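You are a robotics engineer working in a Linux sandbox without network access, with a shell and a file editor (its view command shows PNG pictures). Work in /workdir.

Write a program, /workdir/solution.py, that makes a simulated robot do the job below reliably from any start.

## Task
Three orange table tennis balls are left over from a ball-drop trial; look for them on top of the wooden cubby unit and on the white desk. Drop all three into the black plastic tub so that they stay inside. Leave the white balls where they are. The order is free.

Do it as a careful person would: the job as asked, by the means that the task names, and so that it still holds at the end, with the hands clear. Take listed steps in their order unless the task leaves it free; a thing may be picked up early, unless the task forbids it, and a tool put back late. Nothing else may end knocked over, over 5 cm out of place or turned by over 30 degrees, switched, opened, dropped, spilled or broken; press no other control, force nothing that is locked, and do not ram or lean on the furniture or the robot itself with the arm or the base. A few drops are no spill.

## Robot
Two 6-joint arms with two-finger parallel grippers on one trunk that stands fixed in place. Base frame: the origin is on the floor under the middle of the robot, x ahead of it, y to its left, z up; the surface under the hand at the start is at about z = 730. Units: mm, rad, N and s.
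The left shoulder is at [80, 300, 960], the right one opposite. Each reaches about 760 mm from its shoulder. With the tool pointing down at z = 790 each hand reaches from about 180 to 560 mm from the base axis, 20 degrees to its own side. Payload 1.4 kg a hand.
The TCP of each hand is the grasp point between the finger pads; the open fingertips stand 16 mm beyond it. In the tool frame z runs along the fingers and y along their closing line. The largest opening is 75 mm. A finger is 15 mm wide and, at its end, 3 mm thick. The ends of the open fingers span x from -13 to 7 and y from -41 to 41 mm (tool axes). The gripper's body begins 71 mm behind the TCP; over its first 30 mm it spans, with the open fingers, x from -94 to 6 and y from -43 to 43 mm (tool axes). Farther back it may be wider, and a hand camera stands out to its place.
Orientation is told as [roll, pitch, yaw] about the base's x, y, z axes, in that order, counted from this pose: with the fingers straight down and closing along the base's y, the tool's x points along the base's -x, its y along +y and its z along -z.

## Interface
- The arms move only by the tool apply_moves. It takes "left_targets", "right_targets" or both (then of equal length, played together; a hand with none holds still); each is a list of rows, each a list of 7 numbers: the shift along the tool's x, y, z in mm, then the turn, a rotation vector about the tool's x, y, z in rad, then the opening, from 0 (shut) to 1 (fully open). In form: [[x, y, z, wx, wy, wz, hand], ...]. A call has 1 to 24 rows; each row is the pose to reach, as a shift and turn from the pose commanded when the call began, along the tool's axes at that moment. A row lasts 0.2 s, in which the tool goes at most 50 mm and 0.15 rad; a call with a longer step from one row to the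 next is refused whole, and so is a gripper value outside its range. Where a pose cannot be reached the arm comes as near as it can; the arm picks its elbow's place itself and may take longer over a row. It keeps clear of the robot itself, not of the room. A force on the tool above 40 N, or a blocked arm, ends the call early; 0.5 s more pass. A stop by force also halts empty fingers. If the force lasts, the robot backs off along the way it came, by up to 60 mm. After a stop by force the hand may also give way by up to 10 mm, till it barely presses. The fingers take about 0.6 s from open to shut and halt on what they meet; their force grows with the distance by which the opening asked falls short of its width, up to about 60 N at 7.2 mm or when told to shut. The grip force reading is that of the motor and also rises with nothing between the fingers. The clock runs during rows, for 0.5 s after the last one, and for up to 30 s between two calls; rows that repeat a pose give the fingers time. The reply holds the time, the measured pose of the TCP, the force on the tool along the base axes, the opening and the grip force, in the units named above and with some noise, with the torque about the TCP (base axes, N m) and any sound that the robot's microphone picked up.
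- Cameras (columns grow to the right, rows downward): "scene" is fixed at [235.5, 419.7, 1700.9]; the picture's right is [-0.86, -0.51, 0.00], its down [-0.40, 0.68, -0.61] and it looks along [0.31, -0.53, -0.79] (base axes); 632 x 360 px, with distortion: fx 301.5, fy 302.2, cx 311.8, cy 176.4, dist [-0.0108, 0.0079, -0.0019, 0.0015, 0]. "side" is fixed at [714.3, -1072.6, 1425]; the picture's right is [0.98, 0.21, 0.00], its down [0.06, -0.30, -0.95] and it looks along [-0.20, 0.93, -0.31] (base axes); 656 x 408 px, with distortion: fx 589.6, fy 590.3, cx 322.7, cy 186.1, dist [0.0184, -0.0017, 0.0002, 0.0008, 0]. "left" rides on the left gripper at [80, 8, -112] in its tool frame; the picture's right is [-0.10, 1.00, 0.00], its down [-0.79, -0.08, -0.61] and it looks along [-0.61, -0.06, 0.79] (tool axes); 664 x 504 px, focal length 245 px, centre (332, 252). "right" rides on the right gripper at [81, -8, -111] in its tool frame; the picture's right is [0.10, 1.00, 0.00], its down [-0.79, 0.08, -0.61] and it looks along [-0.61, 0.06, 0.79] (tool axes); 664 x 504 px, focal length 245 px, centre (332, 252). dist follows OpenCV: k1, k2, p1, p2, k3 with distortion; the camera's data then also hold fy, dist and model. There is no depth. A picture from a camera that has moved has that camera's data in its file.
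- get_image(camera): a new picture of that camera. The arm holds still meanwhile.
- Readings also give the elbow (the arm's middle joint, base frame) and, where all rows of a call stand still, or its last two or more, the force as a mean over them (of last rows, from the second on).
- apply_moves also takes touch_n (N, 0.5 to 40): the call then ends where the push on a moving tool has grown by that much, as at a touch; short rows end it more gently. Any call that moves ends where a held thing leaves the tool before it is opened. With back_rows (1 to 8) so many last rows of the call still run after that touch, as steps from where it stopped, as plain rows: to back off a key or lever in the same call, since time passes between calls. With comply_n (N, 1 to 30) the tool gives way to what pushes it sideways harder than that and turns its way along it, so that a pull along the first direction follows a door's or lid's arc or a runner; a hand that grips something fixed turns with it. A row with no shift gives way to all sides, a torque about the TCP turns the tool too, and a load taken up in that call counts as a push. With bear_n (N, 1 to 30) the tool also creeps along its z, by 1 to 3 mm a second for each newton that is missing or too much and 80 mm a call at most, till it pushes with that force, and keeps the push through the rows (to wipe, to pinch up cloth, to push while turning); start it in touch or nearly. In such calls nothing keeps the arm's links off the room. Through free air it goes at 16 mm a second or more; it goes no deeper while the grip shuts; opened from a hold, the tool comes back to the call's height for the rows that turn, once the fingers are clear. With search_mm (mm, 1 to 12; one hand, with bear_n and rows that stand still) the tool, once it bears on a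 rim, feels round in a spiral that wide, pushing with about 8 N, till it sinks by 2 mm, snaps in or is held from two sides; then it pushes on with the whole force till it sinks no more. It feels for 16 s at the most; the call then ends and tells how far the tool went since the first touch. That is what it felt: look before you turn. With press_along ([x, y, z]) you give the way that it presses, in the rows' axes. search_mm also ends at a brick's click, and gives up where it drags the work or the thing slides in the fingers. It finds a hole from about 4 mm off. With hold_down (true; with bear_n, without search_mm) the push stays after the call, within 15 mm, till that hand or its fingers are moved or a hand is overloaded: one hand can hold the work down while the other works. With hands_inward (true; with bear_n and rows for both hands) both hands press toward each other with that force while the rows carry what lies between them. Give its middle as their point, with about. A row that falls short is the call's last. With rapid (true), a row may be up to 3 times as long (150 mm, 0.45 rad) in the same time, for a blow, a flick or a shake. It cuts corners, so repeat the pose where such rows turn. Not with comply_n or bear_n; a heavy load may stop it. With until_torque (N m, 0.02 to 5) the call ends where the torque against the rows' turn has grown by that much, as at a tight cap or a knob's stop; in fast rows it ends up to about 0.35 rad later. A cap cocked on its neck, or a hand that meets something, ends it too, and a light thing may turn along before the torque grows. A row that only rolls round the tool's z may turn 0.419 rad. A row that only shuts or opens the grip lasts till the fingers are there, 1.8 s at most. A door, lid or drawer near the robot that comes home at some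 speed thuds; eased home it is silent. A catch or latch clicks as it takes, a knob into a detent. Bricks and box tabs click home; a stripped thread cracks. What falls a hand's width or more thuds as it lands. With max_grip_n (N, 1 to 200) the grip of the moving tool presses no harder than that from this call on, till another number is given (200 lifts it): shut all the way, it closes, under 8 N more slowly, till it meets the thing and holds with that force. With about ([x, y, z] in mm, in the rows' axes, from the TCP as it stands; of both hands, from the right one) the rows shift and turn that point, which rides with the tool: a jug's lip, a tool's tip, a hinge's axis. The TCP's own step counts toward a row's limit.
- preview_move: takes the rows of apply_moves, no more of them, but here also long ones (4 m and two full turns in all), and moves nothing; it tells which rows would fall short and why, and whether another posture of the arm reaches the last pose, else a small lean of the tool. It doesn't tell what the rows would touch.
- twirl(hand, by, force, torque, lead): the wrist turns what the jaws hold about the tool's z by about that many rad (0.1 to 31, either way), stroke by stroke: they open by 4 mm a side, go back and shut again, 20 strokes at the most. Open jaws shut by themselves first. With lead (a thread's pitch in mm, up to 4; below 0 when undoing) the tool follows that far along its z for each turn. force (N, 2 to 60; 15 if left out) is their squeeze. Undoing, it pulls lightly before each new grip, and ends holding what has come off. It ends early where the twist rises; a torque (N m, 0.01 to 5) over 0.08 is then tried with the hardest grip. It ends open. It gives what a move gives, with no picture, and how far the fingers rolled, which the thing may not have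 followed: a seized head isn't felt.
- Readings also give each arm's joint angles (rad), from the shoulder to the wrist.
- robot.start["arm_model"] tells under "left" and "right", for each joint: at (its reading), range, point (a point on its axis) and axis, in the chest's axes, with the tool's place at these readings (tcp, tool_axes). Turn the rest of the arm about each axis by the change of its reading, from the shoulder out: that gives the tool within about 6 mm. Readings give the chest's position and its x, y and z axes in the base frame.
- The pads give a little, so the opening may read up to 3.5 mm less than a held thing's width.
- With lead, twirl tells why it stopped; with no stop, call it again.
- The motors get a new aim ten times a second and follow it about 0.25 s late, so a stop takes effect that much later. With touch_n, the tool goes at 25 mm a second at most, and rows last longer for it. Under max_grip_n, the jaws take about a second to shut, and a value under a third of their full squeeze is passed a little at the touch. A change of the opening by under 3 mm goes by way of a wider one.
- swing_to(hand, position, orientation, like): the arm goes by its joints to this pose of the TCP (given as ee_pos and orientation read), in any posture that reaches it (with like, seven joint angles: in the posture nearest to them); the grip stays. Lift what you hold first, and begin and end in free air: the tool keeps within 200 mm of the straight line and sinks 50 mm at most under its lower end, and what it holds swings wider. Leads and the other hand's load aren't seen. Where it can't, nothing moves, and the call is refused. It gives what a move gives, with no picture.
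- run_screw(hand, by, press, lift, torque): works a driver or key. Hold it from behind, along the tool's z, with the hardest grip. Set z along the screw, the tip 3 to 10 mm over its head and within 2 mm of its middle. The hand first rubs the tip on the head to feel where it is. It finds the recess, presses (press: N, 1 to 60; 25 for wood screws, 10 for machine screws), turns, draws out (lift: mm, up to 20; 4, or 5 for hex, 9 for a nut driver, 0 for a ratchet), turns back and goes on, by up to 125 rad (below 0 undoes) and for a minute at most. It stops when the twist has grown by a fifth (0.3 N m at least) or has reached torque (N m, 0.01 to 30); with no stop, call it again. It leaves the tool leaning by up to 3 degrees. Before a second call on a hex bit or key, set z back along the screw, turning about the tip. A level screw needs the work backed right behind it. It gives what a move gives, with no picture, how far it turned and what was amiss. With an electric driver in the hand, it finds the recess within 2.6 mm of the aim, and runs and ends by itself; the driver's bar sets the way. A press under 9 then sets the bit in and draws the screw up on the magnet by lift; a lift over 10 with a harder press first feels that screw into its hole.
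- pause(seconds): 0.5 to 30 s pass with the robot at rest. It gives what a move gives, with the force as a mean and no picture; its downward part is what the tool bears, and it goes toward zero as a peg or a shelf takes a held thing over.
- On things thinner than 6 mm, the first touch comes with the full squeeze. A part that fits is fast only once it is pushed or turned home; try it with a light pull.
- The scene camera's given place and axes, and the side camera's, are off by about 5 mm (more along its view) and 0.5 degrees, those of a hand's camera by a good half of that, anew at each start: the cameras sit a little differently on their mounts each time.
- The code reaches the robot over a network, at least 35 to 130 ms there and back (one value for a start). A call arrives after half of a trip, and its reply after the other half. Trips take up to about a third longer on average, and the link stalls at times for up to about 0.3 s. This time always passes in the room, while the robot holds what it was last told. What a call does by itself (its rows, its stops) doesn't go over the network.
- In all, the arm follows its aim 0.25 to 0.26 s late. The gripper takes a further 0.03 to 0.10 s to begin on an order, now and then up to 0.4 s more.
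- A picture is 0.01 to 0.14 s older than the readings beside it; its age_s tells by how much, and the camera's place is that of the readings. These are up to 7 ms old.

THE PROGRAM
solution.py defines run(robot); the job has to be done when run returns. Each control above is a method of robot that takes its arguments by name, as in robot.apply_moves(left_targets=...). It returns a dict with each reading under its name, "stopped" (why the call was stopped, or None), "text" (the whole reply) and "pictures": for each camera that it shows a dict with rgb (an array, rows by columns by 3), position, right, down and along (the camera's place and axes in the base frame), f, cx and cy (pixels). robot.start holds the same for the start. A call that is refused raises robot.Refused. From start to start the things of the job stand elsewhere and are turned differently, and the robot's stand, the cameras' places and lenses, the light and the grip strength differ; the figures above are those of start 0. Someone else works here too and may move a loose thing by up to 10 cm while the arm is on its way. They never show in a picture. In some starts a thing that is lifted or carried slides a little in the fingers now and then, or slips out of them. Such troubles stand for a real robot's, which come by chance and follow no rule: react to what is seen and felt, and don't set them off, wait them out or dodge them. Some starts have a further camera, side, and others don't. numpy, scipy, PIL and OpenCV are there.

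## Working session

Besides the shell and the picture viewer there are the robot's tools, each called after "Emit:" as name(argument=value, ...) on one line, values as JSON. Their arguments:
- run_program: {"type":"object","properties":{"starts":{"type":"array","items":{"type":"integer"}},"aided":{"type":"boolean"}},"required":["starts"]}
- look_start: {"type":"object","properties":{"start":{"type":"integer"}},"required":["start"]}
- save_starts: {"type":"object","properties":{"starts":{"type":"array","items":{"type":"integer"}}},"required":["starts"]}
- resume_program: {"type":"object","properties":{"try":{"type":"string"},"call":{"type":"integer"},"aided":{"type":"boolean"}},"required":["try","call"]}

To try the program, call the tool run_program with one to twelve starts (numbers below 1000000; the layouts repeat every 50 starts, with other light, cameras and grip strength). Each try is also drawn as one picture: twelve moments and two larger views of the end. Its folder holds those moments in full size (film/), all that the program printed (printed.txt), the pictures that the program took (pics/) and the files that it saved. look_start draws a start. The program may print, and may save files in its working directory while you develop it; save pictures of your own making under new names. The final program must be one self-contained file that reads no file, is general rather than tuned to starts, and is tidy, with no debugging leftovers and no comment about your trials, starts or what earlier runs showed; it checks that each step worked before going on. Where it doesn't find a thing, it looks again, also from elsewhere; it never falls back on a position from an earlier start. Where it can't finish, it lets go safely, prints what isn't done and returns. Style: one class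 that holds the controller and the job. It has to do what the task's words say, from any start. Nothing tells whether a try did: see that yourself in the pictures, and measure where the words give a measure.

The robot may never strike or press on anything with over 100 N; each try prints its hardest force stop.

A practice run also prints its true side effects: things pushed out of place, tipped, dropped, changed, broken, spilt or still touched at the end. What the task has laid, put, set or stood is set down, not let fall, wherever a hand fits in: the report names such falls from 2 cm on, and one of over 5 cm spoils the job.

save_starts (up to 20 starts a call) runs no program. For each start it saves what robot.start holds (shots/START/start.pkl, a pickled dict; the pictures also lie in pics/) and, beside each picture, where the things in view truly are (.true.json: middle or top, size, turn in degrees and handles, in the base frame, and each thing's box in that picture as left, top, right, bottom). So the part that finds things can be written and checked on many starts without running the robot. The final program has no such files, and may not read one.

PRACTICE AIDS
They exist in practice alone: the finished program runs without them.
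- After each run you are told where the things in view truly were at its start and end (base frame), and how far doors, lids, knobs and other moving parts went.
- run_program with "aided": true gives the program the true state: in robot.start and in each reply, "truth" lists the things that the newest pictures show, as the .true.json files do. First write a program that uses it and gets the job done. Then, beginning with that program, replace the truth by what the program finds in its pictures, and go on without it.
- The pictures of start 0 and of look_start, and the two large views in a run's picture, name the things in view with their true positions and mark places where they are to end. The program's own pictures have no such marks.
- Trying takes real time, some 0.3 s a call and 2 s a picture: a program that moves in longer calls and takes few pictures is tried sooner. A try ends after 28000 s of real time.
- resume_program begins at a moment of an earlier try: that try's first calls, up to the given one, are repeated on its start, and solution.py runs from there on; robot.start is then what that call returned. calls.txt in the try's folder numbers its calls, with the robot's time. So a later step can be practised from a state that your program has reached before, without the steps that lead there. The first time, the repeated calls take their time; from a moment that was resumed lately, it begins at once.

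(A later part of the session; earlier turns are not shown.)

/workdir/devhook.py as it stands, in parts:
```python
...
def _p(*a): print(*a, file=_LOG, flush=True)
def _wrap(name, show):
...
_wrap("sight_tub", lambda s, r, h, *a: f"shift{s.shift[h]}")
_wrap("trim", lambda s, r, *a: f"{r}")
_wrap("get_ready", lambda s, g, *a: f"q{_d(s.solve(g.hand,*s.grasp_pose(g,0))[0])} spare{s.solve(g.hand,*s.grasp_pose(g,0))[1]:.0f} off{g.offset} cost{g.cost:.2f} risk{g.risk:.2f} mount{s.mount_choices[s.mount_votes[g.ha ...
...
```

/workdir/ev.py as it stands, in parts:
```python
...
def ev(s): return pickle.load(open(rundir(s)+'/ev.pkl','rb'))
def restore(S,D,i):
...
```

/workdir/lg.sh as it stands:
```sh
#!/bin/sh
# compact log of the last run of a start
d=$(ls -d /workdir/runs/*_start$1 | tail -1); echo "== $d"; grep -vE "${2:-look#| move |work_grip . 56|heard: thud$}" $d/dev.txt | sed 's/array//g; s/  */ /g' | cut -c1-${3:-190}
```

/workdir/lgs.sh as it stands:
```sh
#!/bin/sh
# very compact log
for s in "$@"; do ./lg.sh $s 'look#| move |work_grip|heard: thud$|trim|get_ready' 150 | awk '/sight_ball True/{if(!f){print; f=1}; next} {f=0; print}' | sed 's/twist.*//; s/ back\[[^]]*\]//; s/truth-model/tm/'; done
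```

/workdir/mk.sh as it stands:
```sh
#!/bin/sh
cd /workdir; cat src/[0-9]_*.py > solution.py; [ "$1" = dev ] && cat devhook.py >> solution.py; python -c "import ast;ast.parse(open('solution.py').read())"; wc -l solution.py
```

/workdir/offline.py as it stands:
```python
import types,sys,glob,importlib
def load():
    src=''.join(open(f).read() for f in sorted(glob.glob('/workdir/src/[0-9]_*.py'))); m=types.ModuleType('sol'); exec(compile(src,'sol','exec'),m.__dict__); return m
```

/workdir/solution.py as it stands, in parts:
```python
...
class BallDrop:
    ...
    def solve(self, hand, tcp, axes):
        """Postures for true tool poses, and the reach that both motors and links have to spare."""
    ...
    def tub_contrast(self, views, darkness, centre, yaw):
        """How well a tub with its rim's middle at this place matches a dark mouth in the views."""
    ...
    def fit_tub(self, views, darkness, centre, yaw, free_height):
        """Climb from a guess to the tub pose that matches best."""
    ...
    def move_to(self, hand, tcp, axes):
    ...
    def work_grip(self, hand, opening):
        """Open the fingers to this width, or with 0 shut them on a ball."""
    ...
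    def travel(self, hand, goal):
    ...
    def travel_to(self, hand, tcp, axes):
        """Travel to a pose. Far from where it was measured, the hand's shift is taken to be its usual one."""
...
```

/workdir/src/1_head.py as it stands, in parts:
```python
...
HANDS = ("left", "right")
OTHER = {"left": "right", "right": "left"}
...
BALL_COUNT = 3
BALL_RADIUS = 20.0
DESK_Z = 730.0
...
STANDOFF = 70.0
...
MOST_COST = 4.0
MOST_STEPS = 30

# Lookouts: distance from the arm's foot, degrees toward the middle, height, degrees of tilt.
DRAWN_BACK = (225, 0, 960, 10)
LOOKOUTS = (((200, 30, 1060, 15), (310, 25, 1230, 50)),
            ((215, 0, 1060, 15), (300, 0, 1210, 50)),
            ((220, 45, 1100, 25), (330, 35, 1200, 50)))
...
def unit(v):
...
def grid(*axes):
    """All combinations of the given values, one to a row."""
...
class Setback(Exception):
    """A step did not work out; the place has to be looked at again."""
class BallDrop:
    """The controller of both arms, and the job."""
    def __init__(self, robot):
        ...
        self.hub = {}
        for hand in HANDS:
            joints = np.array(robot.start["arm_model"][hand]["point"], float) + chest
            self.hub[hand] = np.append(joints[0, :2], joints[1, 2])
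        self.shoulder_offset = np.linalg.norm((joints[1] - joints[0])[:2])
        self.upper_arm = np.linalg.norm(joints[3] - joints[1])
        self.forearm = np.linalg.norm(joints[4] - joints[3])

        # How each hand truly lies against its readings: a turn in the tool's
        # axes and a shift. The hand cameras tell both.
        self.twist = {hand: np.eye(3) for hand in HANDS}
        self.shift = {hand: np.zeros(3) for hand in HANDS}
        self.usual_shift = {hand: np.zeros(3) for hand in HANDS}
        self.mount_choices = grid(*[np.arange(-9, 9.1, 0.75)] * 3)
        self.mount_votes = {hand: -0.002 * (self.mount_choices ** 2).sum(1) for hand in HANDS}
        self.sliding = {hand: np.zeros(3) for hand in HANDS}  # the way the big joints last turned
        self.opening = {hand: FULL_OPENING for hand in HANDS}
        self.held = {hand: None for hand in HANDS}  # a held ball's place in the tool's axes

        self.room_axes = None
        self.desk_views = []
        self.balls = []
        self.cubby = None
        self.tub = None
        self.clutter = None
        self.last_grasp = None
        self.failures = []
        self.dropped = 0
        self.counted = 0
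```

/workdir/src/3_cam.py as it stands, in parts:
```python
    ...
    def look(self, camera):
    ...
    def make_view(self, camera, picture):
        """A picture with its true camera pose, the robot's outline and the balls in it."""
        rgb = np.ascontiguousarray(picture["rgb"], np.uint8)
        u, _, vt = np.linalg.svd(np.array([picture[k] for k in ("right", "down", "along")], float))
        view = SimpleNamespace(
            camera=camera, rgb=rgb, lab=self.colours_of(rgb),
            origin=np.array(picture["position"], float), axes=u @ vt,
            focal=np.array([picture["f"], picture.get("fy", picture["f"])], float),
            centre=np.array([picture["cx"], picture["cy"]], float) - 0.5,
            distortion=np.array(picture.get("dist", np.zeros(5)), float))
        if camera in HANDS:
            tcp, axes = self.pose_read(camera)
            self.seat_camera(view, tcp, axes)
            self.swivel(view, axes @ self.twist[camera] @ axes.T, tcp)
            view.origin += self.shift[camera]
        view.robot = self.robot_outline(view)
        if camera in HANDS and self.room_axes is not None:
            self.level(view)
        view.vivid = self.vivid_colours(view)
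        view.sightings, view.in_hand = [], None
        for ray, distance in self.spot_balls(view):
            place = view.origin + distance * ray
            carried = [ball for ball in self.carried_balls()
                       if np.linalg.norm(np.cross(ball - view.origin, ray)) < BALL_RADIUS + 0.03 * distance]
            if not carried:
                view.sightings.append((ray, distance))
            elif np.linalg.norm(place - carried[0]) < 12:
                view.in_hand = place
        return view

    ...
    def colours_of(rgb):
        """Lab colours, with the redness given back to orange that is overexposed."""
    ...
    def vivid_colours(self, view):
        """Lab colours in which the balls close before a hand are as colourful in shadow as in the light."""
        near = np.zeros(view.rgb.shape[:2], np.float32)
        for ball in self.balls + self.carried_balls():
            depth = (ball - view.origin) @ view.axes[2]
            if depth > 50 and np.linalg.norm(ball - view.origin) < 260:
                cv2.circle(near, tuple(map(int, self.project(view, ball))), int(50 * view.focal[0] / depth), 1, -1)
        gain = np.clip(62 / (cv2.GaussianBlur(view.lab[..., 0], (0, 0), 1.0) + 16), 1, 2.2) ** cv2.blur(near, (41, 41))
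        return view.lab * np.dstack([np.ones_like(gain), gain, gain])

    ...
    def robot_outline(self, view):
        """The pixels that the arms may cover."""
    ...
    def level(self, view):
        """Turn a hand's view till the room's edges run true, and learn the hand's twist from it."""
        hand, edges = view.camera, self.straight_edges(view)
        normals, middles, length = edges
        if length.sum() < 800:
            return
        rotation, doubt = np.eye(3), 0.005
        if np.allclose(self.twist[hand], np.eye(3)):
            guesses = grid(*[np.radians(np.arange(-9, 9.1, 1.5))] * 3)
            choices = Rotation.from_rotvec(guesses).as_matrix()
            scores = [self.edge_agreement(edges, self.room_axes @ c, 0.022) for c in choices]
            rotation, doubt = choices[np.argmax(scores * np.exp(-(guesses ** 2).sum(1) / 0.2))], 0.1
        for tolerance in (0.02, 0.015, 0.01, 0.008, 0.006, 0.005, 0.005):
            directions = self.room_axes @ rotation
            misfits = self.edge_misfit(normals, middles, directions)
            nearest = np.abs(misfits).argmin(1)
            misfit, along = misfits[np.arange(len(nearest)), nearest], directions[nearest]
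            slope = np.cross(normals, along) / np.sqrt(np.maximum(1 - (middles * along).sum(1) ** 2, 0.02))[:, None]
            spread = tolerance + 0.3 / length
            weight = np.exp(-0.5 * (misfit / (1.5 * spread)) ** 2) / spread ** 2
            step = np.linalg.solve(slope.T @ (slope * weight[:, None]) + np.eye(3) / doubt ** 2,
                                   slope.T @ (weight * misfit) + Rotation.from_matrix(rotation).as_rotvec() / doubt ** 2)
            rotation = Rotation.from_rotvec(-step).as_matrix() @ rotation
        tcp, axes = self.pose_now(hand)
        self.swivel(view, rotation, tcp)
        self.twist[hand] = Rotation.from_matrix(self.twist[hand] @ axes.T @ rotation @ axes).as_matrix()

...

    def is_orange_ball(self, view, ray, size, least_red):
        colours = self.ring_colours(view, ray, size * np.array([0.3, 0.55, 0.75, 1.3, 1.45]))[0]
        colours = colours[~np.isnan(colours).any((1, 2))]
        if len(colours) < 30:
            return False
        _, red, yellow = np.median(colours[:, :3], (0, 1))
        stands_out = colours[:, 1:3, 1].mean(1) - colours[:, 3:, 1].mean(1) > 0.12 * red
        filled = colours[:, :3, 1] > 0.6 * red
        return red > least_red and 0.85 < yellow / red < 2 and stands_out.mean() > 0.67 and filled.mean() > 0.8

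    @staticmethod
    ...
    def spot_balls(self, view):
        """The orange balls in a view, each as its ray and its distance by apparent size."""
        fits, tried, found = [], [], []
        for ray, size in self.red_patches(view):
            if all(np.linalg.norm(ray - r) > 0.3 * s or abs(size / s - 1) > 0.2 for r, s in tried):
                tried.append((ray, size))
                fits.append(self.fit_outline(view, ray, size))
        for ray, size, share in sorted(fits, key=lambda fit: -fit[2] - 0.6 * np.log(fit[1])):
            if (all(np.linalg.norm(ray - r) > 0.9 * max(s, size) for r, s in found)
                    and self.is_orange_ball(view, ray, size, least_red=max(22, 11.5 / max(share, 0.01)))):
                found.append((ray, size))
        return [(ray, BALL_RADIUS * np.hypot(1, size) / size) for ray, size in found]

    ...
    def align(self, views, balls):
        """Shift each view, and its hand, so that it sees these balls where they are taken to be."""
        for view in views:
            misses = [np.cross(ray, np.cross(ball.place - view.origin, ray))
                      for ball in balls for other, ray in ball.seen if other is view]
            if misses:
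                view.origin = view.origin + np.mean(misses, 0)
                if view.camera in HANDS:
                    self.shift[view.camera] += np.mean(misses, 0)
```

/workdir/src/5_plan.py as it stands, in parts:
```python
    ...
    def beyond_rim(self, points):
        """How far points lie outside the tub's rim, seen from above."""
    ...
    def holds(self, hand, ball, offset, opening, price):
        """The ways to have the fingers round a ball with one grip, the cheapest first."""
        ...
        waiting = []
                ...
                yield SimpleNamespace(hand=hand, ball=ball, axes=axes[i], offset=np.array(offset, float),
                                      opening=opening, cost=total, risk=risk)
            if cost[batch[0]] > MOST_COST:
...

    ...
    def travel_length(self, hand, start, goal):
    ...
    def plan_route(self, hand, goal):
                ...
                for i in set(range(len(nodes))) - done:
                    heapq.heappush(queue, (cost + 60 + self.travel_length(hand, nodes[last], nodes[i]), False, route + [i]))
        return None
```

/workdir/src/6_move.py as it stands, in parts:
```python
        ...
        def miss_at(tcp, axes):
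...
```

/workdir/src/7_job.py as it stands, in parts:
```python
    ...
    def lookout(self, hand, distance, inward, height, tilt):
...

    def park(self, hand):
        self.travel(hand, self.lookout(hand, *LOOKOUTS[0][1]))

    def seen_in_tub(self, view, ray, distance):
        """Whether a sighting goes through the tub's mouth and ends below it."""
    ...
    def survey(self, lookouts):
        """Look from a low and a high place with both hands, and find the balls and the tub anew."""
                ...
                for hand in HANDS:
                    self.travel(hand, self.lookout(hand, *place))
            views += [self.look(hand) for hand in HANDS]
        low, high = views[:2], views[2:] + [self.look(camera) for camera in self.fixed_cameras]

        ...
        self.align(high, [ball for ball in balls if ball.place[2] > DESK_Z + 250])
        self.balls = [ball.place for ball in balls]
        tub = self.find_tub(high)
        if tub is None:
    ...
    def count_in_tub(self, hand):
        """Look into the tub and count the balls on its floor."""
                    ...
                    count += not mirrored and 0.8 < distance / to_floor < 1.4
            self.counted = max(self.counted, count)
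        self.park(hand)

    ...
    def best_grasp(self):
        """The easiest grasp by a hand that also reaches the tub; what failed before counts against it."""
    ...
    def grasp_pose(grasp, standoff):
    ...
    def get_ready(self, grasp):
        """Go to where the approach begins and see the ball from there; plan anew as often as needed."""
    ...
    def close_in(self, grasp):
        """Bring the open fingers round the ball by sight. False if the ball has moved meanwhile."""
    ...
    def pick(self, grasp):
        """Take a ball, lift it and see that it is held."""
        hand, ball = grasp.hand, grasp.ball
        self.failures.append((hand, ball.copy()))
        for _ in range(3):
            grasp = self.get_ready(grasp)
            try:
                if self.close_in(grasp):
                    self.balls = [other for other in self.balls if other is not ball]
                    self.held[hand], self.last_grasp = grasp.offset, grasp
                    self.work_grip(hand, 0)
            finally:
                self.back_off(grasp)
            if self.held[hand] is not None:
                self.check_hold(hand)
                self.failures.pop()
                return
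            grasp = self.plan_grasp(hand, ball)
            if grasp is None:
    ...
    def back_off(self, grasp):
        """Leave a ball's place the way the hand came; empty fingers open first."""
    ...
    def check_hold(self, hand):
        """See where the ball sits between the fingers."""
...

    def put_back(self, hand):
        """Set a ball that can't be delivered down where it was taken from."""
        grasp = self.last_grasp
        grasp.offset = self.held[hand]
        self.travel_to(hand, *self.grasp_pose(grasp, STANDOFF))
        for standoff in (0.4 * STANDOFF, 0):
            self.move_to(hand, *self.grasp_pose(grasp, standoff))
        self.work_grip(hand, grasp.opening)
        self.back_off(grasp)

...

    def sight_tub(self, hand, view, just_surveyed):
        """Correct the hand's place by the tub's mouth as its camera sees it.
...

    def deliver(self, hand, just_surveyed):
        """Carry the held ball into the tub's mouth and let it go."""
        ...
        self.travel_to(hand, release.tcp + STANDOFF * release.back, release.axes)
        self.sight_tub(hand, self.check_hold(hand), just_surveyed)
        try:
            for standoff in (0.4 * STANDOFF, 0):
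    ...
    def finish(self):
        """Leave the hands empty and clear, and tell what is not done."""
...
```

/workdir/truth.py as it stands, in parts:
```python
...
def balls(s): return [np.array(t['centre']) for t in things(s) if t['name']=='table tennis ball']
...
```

```bash
cd /workdir && cp -r src src_v2 && python - <<'EOF'
def sub(p,a,b):
    s=open(p).read(); assert s.count(a)==1,(p,a,s.count(a)); open(p,'w').write(s.replace(a,b))
sub('src/1_head.py','''        self.shift = {hand: np.zeros(3) for hand in HANDS}
''','''        self.shift = {camera: np.zeros(3) for camera in (*HANDS, *self.fixed_cameras)}
        self.lookout_shift = {hand: np.zeros(3) for hand in HANDS}
''')
sub('src/1_head.py','''        # How each hand truly lies against its readings: a turn in the tool's
        # axes and a shift. The hand cameras tell both.
''','''        # How each hand truly lies against its readings: a turn in the tool's
        # axes and a shift. The hand cameras tell both. Fixed cameras have a shift too.
''')
sub('src/3_cam.py','''            view.origin += self.shift[camera]
''','''        view.origin += self.shift[camera]
''')
sub('src/3_cam.py','''                if view.camera in HANDS:
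                    self.shift[view.camera] += np.mean(misses, 0)
''','''                self.shift[view.camera] += np.mean(misses, 0)
''')
sub('src/3_cam.py','''"""Shift each view, and its hand, so that''','''"""Shift each view, and its camera, so that''')
sub('src/3_cam.py',"elif np.linalg.norm(place - carried[0]) < 12:","elif np.linalg.norm(place - carried[0]) < BALL_RADIUS:")
J='src/7_job.py'
sub(J,'''    def park(self, hand):
        self.travel(hand, self.lookout(hand, *LOOKOUTS[0][1]))
''','''    def park(self, hand, place=LOOKOUTS[0][1]):
        self.travel(hand, self.lookout(hand, *place))
        self.shift[hand] = self.lookout_shift[hand].copy()
''')
sub(J,'''        self.shift = {hand: np.zeros(3) for hand in HANDS}
        views = []
''','''        views = []
''')
sub(J,'''                    self.travel(hand, self.lookout(hand, *place))
            views''','''                    self.park(hand, place)
            views''')
sub(J,'''        self.balls = [ball.place for ball in balls]
        tub =''','''        self.lookout_shift = {hand: self.shift[hand].copy() for hand in HANDS}
        self.balls = [ball.place for ball in balls]
        for ball in self.balls:
            if abs(ball[2] - BALL_RADIUS - DESK_Z) < 25:
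                ball[2] = DESK_Z + BALL_RADIUS
        tub =''')
sub(J,'''        """Take a ball, lift it and see that it is held."""
        hand, ball = grasp.hand, grasp.ball
        self.failures.append((hand, ball.copy()))
        for _ in range(3):
            grasp = self.get_ready(grasp)
            try:
                if self.close_in(grasp):
                    self.balls = [other for other in self.balls if other is not ball]
                    self.held[hand], self.last_grasp = grasp.offset, grasp
                    self.work_grip(hand, 0)
            finally:
                self.back_off(grasp)
            if self.held[hand] is not None:
                self.check_hold(hand)
                self.failures.pop()
                return
''','''        """Take a ball, lift it and see that it is held well; if it is not, set it down and take it anew."""
        hand, ball = grasp.hand, grasp.ball
        self.failures.append((hand, ball.copy()))
        for tries_left in (2, 1, 0):
            grasp = self.get_ready(grasp)
            try:
                if self.close_in(grasp):
                    self.balls = [other for other in self.balls if other is not ball]
                    self.held[hand], self.last_grasp = grasp.offset, grasp
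                    self.work_grip(hand, 0)
                    grasp.width = self.reading[hand + "_width"]
            finally:
                self.back_off(grasp)
            if self.held[hand] is not None:
                self.check_hold(hand)
                if self.holds_well(grasp) or not tries_left:
                    self.failures.pop()
                    return
                self.put_back(hand)
''')
sub(J,'''    def put_back(self, hand):
        """Set a ball that can't be delivered down where it was taken from."""
        grasp = self.last_grasp
        grasp.offset = self.held[hand]
        self.travel_to(hand, *self.grasp_pose(grasp, STANDOFF))
        for standoff in (0.4 * STANDOFF, 0):
            self.move_to(hand, *self.grasp_pose(grasp, standoff))
        self.work_grip(hand, grasp.opening)
''','''    def holds_well(self, grasp):
        """Whether the ball still sits on the pads, not out at their edges where the fingers close past it."""
        return ((self.held[grasp.hand] < [10, np.inf, 17]).all()
                and self.reading[grasp.hand + "_width"] > grasp.width - 1.2)

    def put_back(self, hand):
        """Set the held ball down where it was taken from."""
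        grasp = self.last_grasp
        grasp.offset = self.held[hand]
        self.travel_to(hand, *self.grasp_pose(grasp, STANDOFF))
        for standoff in (0.4 * STANDOFF, 0):
            self.move_to(hand, *self.grasp_pose(grasp, standoff))
        self.work_grip(hand, grasp.opening)
        self.balls.append(grasp.ball)
''')
s=open(J).read()
old=s[s.index("    def sight_tub("):s.index("    def deliver(")]
sub(J,old,'''    def watch_tub(self, cameras):
        """See from these cameras that the tub has not been moved since it was found."""
        views = [self.look(camera) for camera in cameras]
        darkness = [self.darkness(view) for view in views]
        moved = max(grid(np.arange(-104, 105, 8), np.arange(-104, 105, 8), [0]),
                    key=lambda step: self.tub_contrast(views, darkness, self.tub.centre + step, self.tub.yaw))
        if np.linalg.norm(moved) > 15:
            raise Setback("the tub is not seen where it was")

    def sight_tub(self, hand, view):
        """Correct the hand's place by the tub's mouth, if its camera is high enough to see into it."""
        darkness, ray = [self.darkness(view)], unit(self.tub.centre - view.origin)
        fits = [self.fit_tub([view], darkness, self.tub.centre, self.tub.yaw, free) for free in (False, True)]
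        misses = [self.tub.centre - fit.centre for fit in fits if fit.score > 0.15]
        sideways = [miss - (miss @ ray) * ray for miss in sorted(misses, key=np.linalg.norm)]
        if sideways and np.linalg.norm(sideways[0]) < 30:  # one view tells the distance poorly
            self.shift[hand] += sideways[0]
        elif view.origin[2] > self.tub.centre[2] + 40:
            raise Setback(f"the {hand} hand does not see the tub before it")

''')
sub(J,'''        self.sight_tub(hand, self.check_hold(hand), just_surveyed)
''','''        if not just_surveyed:
            self.watch_tub([OTHER[hand], *self.fixed_cameras])
        self.sight_tub(hand, self.check_hold(hand))
''')
sub('devhook.py','''_wrap("trim",''','''def _wt(s, r, cams):
    import copy
    vs = []
    for e in _EV[-len(cams):]:
        v = SimpleNamespace(**e["view"]); v.lab = s.colours_of(np.ascontiguousarray(e["pic"]["rgb"])); v.rgb = v.lab; v.robot = s.robot_outline(v); vs.append(v)
    f = s.fit_tub(vs, [s.darkness(v) for v in vs], s.tub.centre, s.tub.yaw, False)
    return f"{f.centre - s.tub.centre} {f.score:.2f}"
_wrap("watch_tub", _wt); _wrap("put_back", lambda *a: "done")
_wrap("trim",''')
EOF
cat > faults.py <<'EOF'

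# ---- fault injection (practice only)
_N = dict(lift=0, deliver=0); _rng = np.random.default_rng(int(_tm.time()))
_init = BallDrop.__init__
def _init2(self, robot):
    _init(self, robot); self.fixed_cameras = ["scene"]
BallDrop.__init__ = _init2
_hw = BallDrop.holds_well
def _hw2(self, grasp):
    _N["lift"] += 1
    if _N["lift"] in (1, 3): _p("FAULT poor hold"); return False
    return _hw(self, grasp)
BallDrop.holds_well = _hw2
_del = BallDrop.deliver
def _del2(self, hand, js):
    _N["deliver"] += not js
    if _N["deliver"] == 2 and not js:
        a = _rng.uniform(0, 6.28); d = _rng.uniform(20, 70) * np.array([np.cos(a), -abs(np.sin(a)), 0]); self.tub.centre = self.tub.centre + d; _p("FAULT model tub moved", d)
    return _del(self, hand, js)
BallDrop.deliver = _del2
EOF
./mk.sh dev; cat faults.py >> solution.py
```

```text
1379 solution.py
```

Emit:
run_program(starts=[113,128,225,319], aided=true)

```text
start 113: the program ran to its end; ended at 301 s after 146 calls; force stops 0; side effects: none; picture: runs/020_start113/film.png
truly, at the start (base frame, mm): table tennis ball middle [601.0, 72.0, 1046.0], turned 171.0 degrees; plastic tub middle [638.0, -133.0, 956.0], turned -90.0 degrees; table tennis ball middle [666.0, 115.0, 1046.0], turned -125.0 degrees; table tennis ball middle [453.0, -194.0, 750.0], turned 105.0 degrees; mug middle [350.0, -380.0, 777.0], turned -50.0 degrees; washer middle [369.0, 263.0, 746.0], turned -58.0 degrees; nut middle [385.0, 296.0, 738.0], turned -122.0 degrees; nut middle [388.0, 255.0, 743.0], turned -45.0 degrees; wing nut middle [373.0, 262.0, 741.0], turned -140.0 degrees; nut middle [394.0, 267.0, 738.0], turned 175.0 degrees; bolt middle [379.0, 242.0, 742.0], turned -175.0 degrees; nut middle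 [419.0, 253.0, 738.0], turned 80.0 degrees; steel dish middle [385.0, 250.0, 740.0], turned -90.0 degrees; washer middle [398.0, 222.0, 746.0], turned 141.0 degrees; nut middle [398.0, 229.0, 742.0], turned -39.0 degrees; washer middle [370.0, 230.0, 740.0], turned 161.0 degrees
truly, at the end (base frame, mm): table tennis ball middle [570.0, -111.0, 912.0], turned 58.0 degrees; plastic tub middle [638.0, -133.0, 956.0], turned -90.0 degrees; table tennis ball middle [604.0, -135.0, 912.0], turned -147.0 degrees; table tennis ball middle [648.0, -139.0, 912.0], turned 79.0 degrees; ball tube cap middle [580.0, -290.0, 868.0], turned -90.0 degrees
truly, parts that move: glue gun power button slides from 0 (shut) to 2 (open) mm: -0 at the start, -0 to -0 on the way, -0 at the end; glue gun trigger slides from 0 (shut) to 7 (open) mm: -0 at the start, -0 to -0 on the way, -0 at the end
Looking again: the tub is not seen where it was.
All 3 orange balls are dropped into the tub; 3 are seen lying in it.

start 128: the program ran to its end; ended at 370 s after 182 calls; force stops 0; side effects: none; picture: runs/020_start128/film.png
truly, at the start (base frame, mm): table tennis ball middle [651.0, 149.0, 1046.0], turned -149.0 degrees; plastic tub middle [757.0, 74.0, 956.0], turned -45.0 degrees; table tennis ball middle [570.0, 314.0, 1046.0], turned 146.0 degrees; table tennis ball middle [488.0, -57.0, 750.0], turned -40.0 degrees; nut middle [275.0, 198.0, 738.0], turned -77.0 degrees; nut middle [329.0, 192.0, 738.0], turned 125.0 degrees; nut middle [302.0, 184.0, 738.0], turned -140.0 degrees; nut middle [307.0, 172.0, 743.0], turned 0.0 degrees; washer middle [288.0, 164.0, 746.0], turned -13.0 degrees; wing nut middle [290.0, 166.0, 741.0], turned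 -95.0 degrees; bolt middle [309.0, 156.0, 742.0], turned -130.0 degrees; nut middle [332.0, 161.0, 742.0], turned 6.0 degrees; washer middle [336.0, 156.0, 746.0], turned -174.0 degrees; steel dish middle [308.0, 166.0, 740.0], turned -45.0 degrees; washer middle [311.0, 142.0, 740.0], turned -154.0 degrees; nut middle [328.0, 143.0, 738.0], turned 145.0 degrees
truly, at the end (base frame, mm): table tennis ball middle [784.0, 134.0, 912.0], turned 55.0 degrees; plastic tub middle [757.0, 74.0, 956.0], turned -45.0 degrees; table tennis ball middle [698.0, 38.0, 912.0], turned -96.0 degrees; table tennis ball middle [733.0, 5.0, 912.0], turned -21.0 degrees
truly, parts that move: glue gun power button slides from 0 (shut) to 2 (open) mm: -0 at the start, -0 to -0 on the way, -0 at the end; glue gun trigger slides from 0 (shut) to 7 (open) mm: -0 at the start, -0 to -0 on the way, -0 at the end
Looking again: the tub is not seen where it was.
All 3 orange balls are dropped into the tub; 1 are seen lying in it.

start 225: the program ran to its end; ended at 261 s after 149 calls; force stops 0; side effects: none; picture: runs/020_start225/film.png
truly, at the start (base frame, mm): table tennis ball middle [606.0, -42.0, 1046.0], turned -5.0 degrees; plastic tub middle [588.0, -183.0, 956.0], turned -90.0 degrees; table tennis ball middle [632.0, 96.0, 1046.0], turned -107.0 degrees; table tennis ball middle [368.0, -191.0, 750.0], turned -157.0 degrees; cross screwdriver middle [345.0, 360.0, 745.0], turned -4.0 degrees; nut middle [335.0, 246.0, 738.0], turned -122.0 degrees; washer middle [319.0, 213.0, 746.0], turned -58.0 degrees; mug middle [300.0, -430.0, 777.0], turned -50.0 degrees; wing nut middle [323.0, 212.0, 741.0], turned -140.0 degrees; nut middle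 [344.0, 217.0, 738.0], turned 175.0 degrees; nut middle [338.0, 205.0, 743.0], turned -45.0 degrees; bolt middle [329.0, 192.0, 742.0], turned -175.0 degrees; washer middle [290.0, 199.0, 735.0], turned -8.0 degrees; steel dish middle [335.0, 200.0, 740.0], turned -90.0 degrees; nut middle [369.0, 203.0, 738.0], turned 80.0 degrees; washer middle [320.0, 180.0, 740.0], turned 161.0 degrees
truly, at the end (base frame, mm): table tennis ball middle [625.0, -169.0, 912.0], turned 63.0 degrees; plastic tub middle [588.0, -183.0, 956.0], turned -90.0 degrees; table tennis ball middle [568.0, -184.0, 912.0], turned -130.0 degrees; table tennis ball middle [645.0, -217.0, 912.0], turned -34.0 degrees; dusting brush middle [545.0, -65.0, 846.0], turned -90.0 degrees; ball tube cap middle [530.0, -340.0, 868.0], turned -90.0 degrees; wooden riser middle [588.0, -183.0, 809.0], turned -90.0 degrees
truly, parts that move: glue gun power button slides from 0 (shut) to 2 (open) mm: -0 at the start, -0 to -0 on the way, -0 at the end; glue gun trigger slides from 0 (shut) to 7 (open) mm: -0 at the start, -0 to -0 on the way, -0 at the end
Looking again: the tub is not seen where it was.
All 3 orange balls are dropped into the tub; 3 are seen lying in it.

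start 319: the program ran to its end; ended at 304 s after 157 calls; force stops 0; side effects: none; picture: runs/020_start319/film.png
truly, at the start (base frame, mm): table tennis ball middle [652.0, -32.0, 1046.0], turned -44.0 degrees; plastic tub middle [588.0, -133.0, 956.0], turned -90.0 degrees; table tennis ball middle [550.0, 5.0, 1046.0], turned -58.0 degrees; table tennis ball middle [334.0, -215.0, 750.0], turned -49.0 degrees; ball tube cap middle [530.0, -290.0, 868.0], turned -90.0 degrees; washer middle [319.0, 263.0, 746.0], turned -58.0 degrees; wing nut middle [323.0, 262.0, 741.0], turned -140.0 degrees; nut middle [335.0, 296.0, 738.0], turned -122.0 degrees; nut middle [338.0, 255.0, 743.0], turned -45.0 degrees; bolt middle [329.0, 242.0, 742.0], turned -175.0 degrees; nut middle [344.0, 267.0, 738.0], turned 175.0 degrees; washer middle [290.0, 249.0, 735.0], turned -8.0 degrees; washer middle [320.0, 230.0, 740.0], turned 161.0 degrees; steel dish middle [335.0, 250.0, 740.0], turned -90.0 degrees; ball tube middle [530.0, -290.0, 797.0], turned -90.0 degrees; washer middle [348.0, 222.0, 746.0], turned 141.0 degrees
truly, at the end (base frame, mm): table tennis ball middle [525.0, -99.0, 912.0], turned -146.0 degrees; plastic tub middle [588.0, -133.0, 956.0], turned -90.0 degrees; table tennis ball middle [543.0, -166.0, 912.0], turned -60.0 degrees; table tennis ball middle [642.0, -106.0, 912.0], turned 46.0 degrees; ball tube cap middle [530.0, -290.0, 868.0], turned -90.0 degrees; dusting brush middle [545.0, -15.0, 846.0], turned -90.0 degrees
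truly, parts that move: glue gun trigger slides from 0 (shut) to 7 (open) mm: -0 at the start, -0 to -0 on the way, -0 at the end; glue gun power button slides from 0 (shut) to 2 (open) mm: -0 at the start, -0 to -0 on the way, -0 at the end
Looking again: the tub is not seen where it was.
All 3 orange balls are dropped into the tub; 3 are seen lying in it.
```

```bash
cd /workdir && ./lgs.sh 113 128 225 319 | grep -vE "check_hold|sight_ball True|best_grasp" | cut -c1-130; python moved.py 020; ./lg.sh 128 zzz | grep -B3 count_in | grep look
```

```text
== /workdir/runs/020_start113
 10.7 survey balls [([ 613., 75., 1036.]), ([ 679., 118., 1037.]), ([ 467., -195., 750.])] tub [ 657.3 -135.8 1009. ] 0 0.51 
FAULT poor hold
 53.6 put_back done
 82.3 watch_tub [0. 1.5 0. ] 0.41
 82.3 sight_tub shift[ 5.5 -3. 3.5]
 108.3 count_in_tub = 1
FAULT poor hold
 144.8 put_back done
FAULT model tub moved [-12.6 -34.7 0. ]
 165.4 !! SETBACK in watch_tub: the tub is not seen where it was
 180.9 survey balls [([ 672., 118., 1039.])] tub [ 650.8 -130.7 1012. ] 0 0.47 
 192.7 sight_tub shift[ 2.6 3.1 -0.8]
 216.8 count_in_tub = 2
 248.7 watch_tub [ 1.5 -6. 0. ] 0.39
 248.7 sight_tub shift[-2. 6.2 4.8]
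 287.6 count_in_tub = 2
 298.8 count_in_tub = 3
== /workdir/runs/020_start128
 9.8 survey balls [([ 576., 308., 1051.]), ([486., -61., 750.]), ([ 655., 144., 1052.])] tub [ 761. 67.4 1027. ] 45 0.47 
FAULT poor hold
 51.0 put_back done
 77.1 watch_tub [1.5 0. 0. ] 0.34
 77.1 sight_tub shift[-0.2 6.8 -4.8]
 116.5 count_in_tub = 1
FAULT poor hold
 149.3 put_back done
FAULT model tub moved [ 66.4 -11.1 0. ]
 178.6 !! SETBACK in watch_tub: the tub is not seen where it was
 201.0 survey balls [([ 573., 311., 1052.])] tub [ 756.5 68.5 1028.5] 45 0.47 
 212.3 sight_tub shift[ -1.6 4.4 -12.5]
 249.8 count_in_tub = 1
 269.7 count_in_tub = 1
 299.6 watch_tub [-3. 3. 0.] 0.32
 299.6 sight_tub shift[ -0.9 9.3 -12.5]
 333.6 count_in_tub = 1
 353.1 count_in_tub = 1
 365.3 survey balls [] tub [ 756.1 69.1 1028.5] 45 0.44 
== /workdir/runs/020_start225
 9.6 survey balls [([ 366., -189., 750.]), ([ 631., 98., 1056.]), ([ 606., -40., 1056.])] tub [ 588.1 -181.6 1033. ] 0 0.57 
FAULT poor hold
 53.3 put_back done
 81.2 watch_tub [0. 3. 0.] 0.49
 81.2 sight_tub shift[-2.1 1. 0.1]
 103.1 count_in_tub = 1
FAULT poor hold
 136.1 put_back done
FAULT model tub moved [ 10.1 -21.3 0. ]
 159.3 !! SETBACK in watch_tub: the tub is not seen where it was
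 174.7 survey balls [([ 636., 96., 1052.])] tub [ 594.5 -185. 1027. ] 180 0.54 
 181.7 sight_tub shift[ 1.9 -7.1 -0.4]
 202.0 count_in_tub = 2
 234.5 watch_tub [0. 3. 0.] 0.37
 234.5 sight_tub shift[ 1.5 3.8 -3.7]
 258.9 count_in_tub = 3
== /workdir/runs/020_start319
 10.0 survey balls [([ 559., 7., 1039.]), ([ 661., -30., 1039.]), ([ 340., -218., 750.])] tub [ 596.6 -133.4 1015. ] 0 0.57 
FAULT poor hold
 51.5 put_back done
 83.2 watch_tub [-1.5 1.5 0. ] 0.46
 83.2 sight_tub shift[2.7 5.5 1. ]
 114.0 count_in_tub = 1
FAULT poor hold
 152.3 put_back done
FAULT model tub moved [-12.6 -34.7 0. ]
 178.6 !! SETBACK in watch_tub: the tub is not seen where it was
 193.1 survey balls [([ 655., -27., 1041.])] tub [ 592.9 -127.4 1016.5] 0 0.51 
 205.1 sight_tub shift[-1. 8. 2.9]
 244.0 count_in_tub = 2
 280.0 watch_tub [-1.5 3. 0. ] 0.49
 280.0 sight_tub shift[-4.7 6.1 4.1]
 301.3 count_in_tub = 3
020_start113 side 
020_start128 side #27 ball [ 654.  150. 1046.] d3
020_start225 side 
020_start319 side #11 ball [ 331. -214.  750.] d3
 look#20 left 4
 look#41 left 3
 look#42 right 7
 look#52 left 1
 look#53 right 4
```

```bash
cd /workdir && python ev2.py 128:41,42,52 >/dev/null; python ev.py 128:41,52,53; python - <<'EOF'
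from ev import *; from offline import load
S=load(); D=ev('128'); np.set_printoptions(precision=0,suppress=True)
for i in (41,42,52,53):
    j,v=restore(S,D,i); print(i,v.origin,[t['centre'] for t in D['ev'][i]['truth'] if t['name']=='table tennis ball'])
    for ray,d in v.sightings:
        tf=(j.tub.centre[2]-136+24-v.origin[2])/ray[2]
        print('   ',v.origin+ray*d,j.seen_in_tub(v,ray,d),round(j.beyond_rim(v.origin+tf*ray)),round(d/tf,2))
EOF
```

```text
41 [ 589.    3. 1193.] [[792.0, 135.0, 912.0], [570.0, 314.0, 1046.0], [729.0, 7.0, 912.0]]
    [ 577.  319. 1045.] False 463 0.53
    [796. 127. 937.] True -13 0.92
    [ 1903.   139. -1017.] True -36 8.0
42 [ 647.  -89. 1215.] [[792.0, 135.0, 912.0], [570.0, 314.0, 1046.0], [729.0, 7.0, 912.0]]
    [792. 135. 923.] True -24 0.98
    [ 567.  310. 1053.] False 539 0.54
    [467. 250. 787.] False 156 1.43
    [834. 354. 682.] True 0 1.78
    [1052.  225.  614.] True -2 2.01
    [1033.  201.  606.] True -1 2.04
    [914. 515. 530.] True 2 2.3
52 [ 603.   -0. 1161.] [[784.0, 134.0, 912.0], [698.0, 38.0, 912.0], [733.0, 5.0, 912.0]]
    [788. 133. 935.] True -16 0.93
53 [ 647.  -89. 1213.] [[784.0, 134.0, 912.0], [698.0, 38.0, 912.0], [733.0, 5.0, 912.0]]
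    [786. 128. 923.] True -33 0.98
    [827. 324. 708.] True -5 1.7
    [1037.  194.  596.] True 3 2.08
    [921. 513. 509.] True -4 2.37
```

View /workdir/tmp/a.png

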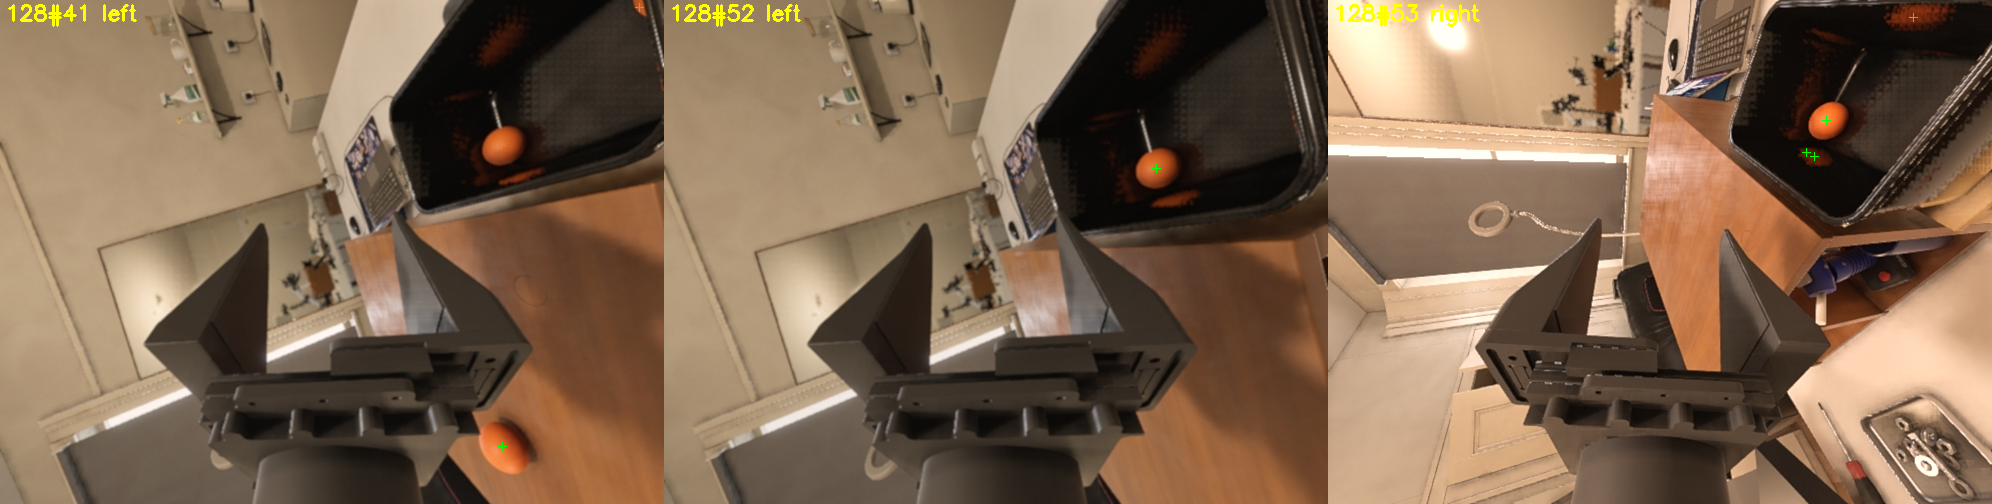

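```bash
cd /workdir && ./mk.sh && awk 'length>118{print FILENAME": "FNR": "length}' src/*.py; python -m pyflakes solution.py 2>&1 | head; grep -n -iE "start [0-9]|trial|debug|TODO|earlier run|truth" solution.py; sed -n '/def pick/,$p' solution.py
```

```text
1316 solution.py
src/3_cam.py: 55: 119
src/3_cam.py: 163: 121
src/5_plan.py: 205: 124
python3.13: No module named pyflakes
996:            trials = miss_at(*self.pose_at(hand, posture + 0.01 * np.eye(6)[3:5]))
997:            slope = (trials - miss_at(*self.pose_at(hand, posture)))[:, :2].T / 0.01
    def pick(self, grasp):
        """Take a ball, lift it and see that it is held well; if it is not, set it down and take it anew."""
        hand, ball = grasp.hand, grasp.ball
        self.failures.append((hand, ball.copy()))
        for tries_left in (2, 1, 0):
            grasp = self.get_ready(grasp)
            try:
                if self.close_in(grasp):
                    self.balls = [other for other in self.balls if other is not ball]
                    self.held[hand], self.last_grasp = grasp.offset, grasp
                    self.work_grip(hand, 0)
                    grasp.width = self.reading[hand + "_width"]
            finally:
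                self.back_off(grasp)
            if self.held[hand] is not None:
                self.check_hold(hand)
                if self.holds_well(grasp) or not tries_left:
                    self.failures.pop()
                    return
                self.put_back(hand)
            grasp = self.plan_grasp(hand, ball)
            if grasp is None:
                break
        raise Setback(f"the {hand} hand could not take a ball")

    def back_off(self, grasp):
        """Leave a ball's place the way the hand came; empty fingers open first."""
        hand = grasp.hand
        if self.held[hand] is None and self.reading[hand + "_width"] < grasp.opening - 5:
            self.work_grip(hand, grasp.opening)
        left = (self.grasp_pose(grasp, STANDOFF)[0] - self.pose_now(hand)[0]) @ grasp.back
        self.move_by(hand, 4 * UP + np.clip(left, 0, STANDOFF) * grasp.back)

    def check_hold(self, hand):
        """See where the ball sits between the fingers."""
        view, (tcp, axes) = self.look(hand), self.pose_now(hand)
        if view.in_hand is not None:
            self.held[hand] = (view.in_hand - tcp) @ axes * [1, 0, 1]
        return view

    def holds_well(self, grasp):
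        """Whether the ball still sits on the pads, not out at their edges where the fingers close past it."""
        return ((self.held[grasp.hand] < [10, np.inf, 17]).all()
                and self.reading[grasp.hand + "_width"] > grasp.width - 1.2)

    def put_back(self, hand):
        """Set the held ball down where it was taken from."""
        grasp = self.last_grasp
        grasp.offset = self.held[hand]
        self.travel_to(hand, *self.grasp_pose(grasp, STANDOFF))
        for standoff in (0.4 * STANDOFF, 0):
            self.move_to(hand, *self.grasp_pose(grasp, standoff))
        self.work_grip(hand, grasp.opening)
        self.balls.append(grasp.ball)
        self.back_off(grasp)

    # ---------------------------------------------------------------- delivering

    def watch_tub(self, cameras):
        """See from these cameras that the tub has not been moved since it was found."""
        views = [self.look(camera) for camera in cameras]
        darkness = [self.darkness(view) for view in views]
        moved = max(grid(np.arange(-104, 105, 8), np.arange(-104, 105, 8), [0]),
                    key=lambda step: self.tub_contrast(views, darkness, self.tub.centre + step, self.tub.yaw))
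        if np.linalg.norm(moved) > 15:
            raise Setback("the tub is not seen where it was")

    def sight_tub(self, hand, view):
        """Correct the hand's place by the tub's mouth, if its camera is high enough to see into it."""
        darkness, ray = [self.darkness(view)], unit(self.tub.centre - view.origin)
        fits = [self.fit_tub([view], darkness, self.tub.centre, self.tub.yaw, free) for free in (False, True)]
        misses = [self.tub.centre - fit.centre for fit in fits if fit.score > 0.15]
        sideways = [miss - (miss @ ray) * ray for miss in sorted(misses, key=np.linalg.norm)]
        if sideways and np.linalg.norm(sideways[0]) < 30:  # one view tells the distance poorly
            self.shift[hand] += sideways[0]
        elif view.origin[2] > self.tub.centre[2] + 40:
            raise Setback(f"the {hand} hand does not see the tub before it")

    def deliver(self, hand, just_surveyed):
        """Carry the held ball into the tub's mouth and let it go."""
        release = self.plan_release(hand, self.held[hand])
        if release is None:
            self.put_back(hand)
            raise Setback(f"the {hand} hand does not reach the tub")
        self.travel_to(hand, release.tcp + STANDOFF * release.back, release.axes)
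        if not just_surveyed:
            self.watch_tub([OTHER[hand], *self.fixed_cameras])
        self.sight_tub(hand, self.check_hold(hand))
        try:
            for standoff in (0.4 * STANDOFF, 0):
                self.move_to(hand, release.tcp + standoff * release.back, release.axes)
            self.trim(hand, np.zeros(3), release.tcp, 5)
            tcp, axes = self.pose_now(hand)
            ball = tcp + axes @ self.held[hand]
            if self.beyond_rim(ball) > -TUB_WALL - BALL_RADIUS or ball[2] > self.tub.centre[2] + 50:
                raise Setback("the ball is not over the tub's mouth")
            self.work_grip(hand, RELEASE_OPENING)
            self.dropped += 1
        finally:
            self.move_by(hand, STANDOFF * release.back)
        self.count_in_tub(hand)
        if self.counted < self.dropped:
            self.count_in_tub(OTHER[hand])

    # ----------------------------------------------------------------------- job

    def work(self):
        """Pick and deliver till all balls are in; after each setback look at the whole place again."""
        surveys, in_vain, outdated = 0, 0, True
        for _ in range(MOST_STEPS):
            just_surveyed, outdated = outdated, False
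            try:
                if just_surveyed:
                    surveys += 1
                    self.survey(LOOKOUTS[in_vain % len(LOOKOUTS)])
                holder = next((hand for hand in HANDS if self.held[hand] is not None), None)
                grasp = None if holder else self.best_grasp()
                if holder:
                    self.deliver(holder, just_surveyed)
                elif grasp:
                    self.pick(grasp)
                elif just_surveyed and not self.balls and self.dropped >= BALL_COUNT:
                    return
                elif just_surveyed:
                    self.count_in_tub("right")
                    raise Setback("no ball is in sight and in reach")
                else:
                    outdated = True
                if self.counted >= BALL_COUNT:
                    return
                in_vain = 0
            except Setback as setback:
                print(f"Looking again: {setback}.")
                outdated, in_vain = True, in_vain + 1
                if in_vain > 5:
                    return

    def finish(self):
        """Leave the hands empty and clear, and tell what is not done."""
        for hand in HANDS if self.clutter is not None else ():
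            try:
                if self.held[hand] is not None:
                    self.put_back(hand)
                self.park(hand)
            except Setback as setback:
                print(f"Not done: the {hand} hand is not drawn back ({setback}).")
        missing = BALL_COUNT - max(self.dropped, self.counted)
        if missing > 0:
            print(f"Not done: {missing} of the {BALL_COUNT} orange balls did not get into the tub.")
        else:
            print(f"All {BALL_COUNT} orange balls are dropped into the tub; {self.counted} are seen lying in it.")

    def run(self):
        try:
            self.begin()
        except Setback as setback:
            print(f"Going on from where the hands are: {setback}.")
        self.work()
        self.finish()


def run(robot):
    BallDrop(robot).run()
```

```bash
cd /workdir && python - <<'EOF'
def sub(p,a,b):
    s=open(p).read(); assert s.count(a)==1,(p,a,s.count(a)); open(p,'w').write(s.replace(a,b))
J='src/7_job.py'; s=open(J).read()
old=s[s.index("        surveys, in_vain, outdated"):s.index("    def finish(")]
sub(J,old,'''        in_vain, outdated = 0, True
        for _ in range(MOST_STEPS):
            if self.counted >= BALL_COUNT or in_vain >= MOST_SETBACKS:
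                return
            just_surveyed, outdated = outdated, False
            try:
                if just_surveyed:
                    self.survey(LOOKOUTS[in_vain % len(LOOKOUTS)])
                holder = next((hand for hand in HANDS if self.held[hand] is not None), None)
                grasp = None if holder else self.best_grasp()
                if holder:
                    self.deliver(holder, just_surveyed)
                elif grasp:
                    self.pick(grasp)
                elif not just_surveyed:
                    outdated = True
                elif self.dropped >= BALL_COUNT:
                    return
                else:
                    self.count_in_tub(HANDS[in_vain % 2])
                    if self.counted < BALL_COUNT:
                        raise Setback("no ball is in sight and in reach")
                in_vain = 0
            except Setback as setback:
                print(f"Looking again: {setback}.")
                outdated, in_vain = True, in_vain + 1

''')
sub(J,'''            print(f"All {BALL_COUNT} orange balls are dropped into the tub; {self.counted} are seen lying in it.")
''','''            print(f"All {BALL_COUNT} orange balls are dropped into the tub; {self.counted} could be seen in it.")
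''')
sub(J,"self.counted = max(self.counted, count)","self.counted = max(self.counted, min(count, self.lifted))")
sub(J,'''                    self.work_grip(hand, 0)
                    grasp.width = self.reading[hand + "_width"]
''','''                    self.work_grip(hand, 0)
                    grasp.width = self.reading[hand + "_width"]
                    self.lifted += 1
''')
sub(J,'''            trials = miss_at(''','''            nudged = miss_at(''') if 'trials = ' in open(J).read() else None
M='src/6_move.py'
sub(M,"trials = miss_at(","nudged = miss_at("); sub(M,"slope = (trials -","slope = (nudged -")
H='src/1_head.py'
sub(H,"MOST_STEPS = 30\n","MOST_STEPS = 30\nMOST_SETBACKS = 6  # in a row\n")
sub(H,"        self.dropped = 0\n","        self.lifted = 0\n        self.dropped = 0\n")
P='src/5_plan.py'
sub(P,"opening=opening, cost=total, risk=risk)","opening=opening, cost=total, risk=risk, back=None, width=None)")
sub(P,'''                    heapq.heappush(queue, (cost + 60 + self.travel_length(hand, nodes[last], nodes[i]), False, route + [i]))
''','''                    length = self.travel_length(hand, nodes[last], nodes[i])
                    heapq.heappush(queue, (cost + 60 + length, False, route + [i]))
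''')
C='src/3_cam.py'
sub(C,'''            step = np.linalg.solve(slope.T @ (slope * weight[:, None]) + np.eye(3) / doubt ** 2,
                                   slope.T @ (weight * misfit) + Rotation.from_matrix(rotation).as_rotvec() / doubt ** 2)
''','''            turned = Rotation.from_matrix(rotation).as_rotvec()
            step = np.linalg.solve(slope.T @ (slope * weight[:, None]) + np.eye(3) / doubt ** 2,
                                   slope.T @ (weight * misfit) + turned / doubt ** 2)
''')
sub(C,'''        gain = np.clip(62 / (cv2.GaussianBlur(view.lab[..., 0], (0, 0), 1.0) + 16), 1, 2.2) ** cv2.blur(near, (41, 41))
''','''        lightness = cv2.GaussianBlur(view.lab[..., 0], (0, 0), 1.0)
        gain = np.clip(62 / (lightness + 16), 1, 2.2) ** cv2.blur(near, (41, 41))
''')
sub(C,'''    def is_orange_ball(self, view, ray, size, least_red):
''','''    def is_orange_ball(self, view, ray, size, share):
        """Whether an outline is filled with orange; the less of it is seen, the redder it has to be."""
''')
sub(C,"self.is_orange_ball(view, ray, size, least_red=max(22, 11.5 / max(share, 0.01)))","self.is_orange_ball(view, ray, size, share)")
sub(C,'''        return red > least_red and 0.85 < yellow / red < 2 and stands_out.mean() > 0.67 and filled.mean() > 0.8
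''','''        return (red > 22 and red * share > 11.5 and 0.85 < yellow / red < 2
                and stands_out.mean() > 0.67 and filled.mean() > 0.8)
''')
EOF
./mk.sh; awk 'length>119{print FILENAME": "FNR": "length}' solution.py
python - <<'EOF'
import ast,re
src=open('/workdir/solution.py').read(); t=ast.parse(src)
names=[n.name for n in ast.walk(t) if isinstance(n,ast.FunctionDef)]+[x.id for n in t.body if isinstance(n,ast.Assign) for x in n.targets]
print('unused:',[n for n in names if len(re.findall(r'\b'+n+r'\b',src))<2])
for f in ast.walk(t):
    if isinstance(f,ast.FunctionDef):
        st={n.id for n in ast.walk(f) if isinstance(n,ast.Name) and isinstance(n.ctx,ast.Store)}|{a.arg for a in f.args.args}
        ld={n.id for n in ast.walk(f) if isinstance(n,ast.Name) and isinstance(n.ctx,ast.Load)}
        if st-ld-{'_'}: print(f.name,st-ld-{'_'})
EOF
tail -3 solution.py; md5sum solution.py
```

```text
1322 solution.py
unused: ['__init__']
locate_balls {'self'}

def run(robot):
    BallDrop(robot).run()
0b1e9055c073ee0344642aaef80eb6da  solution.py
```

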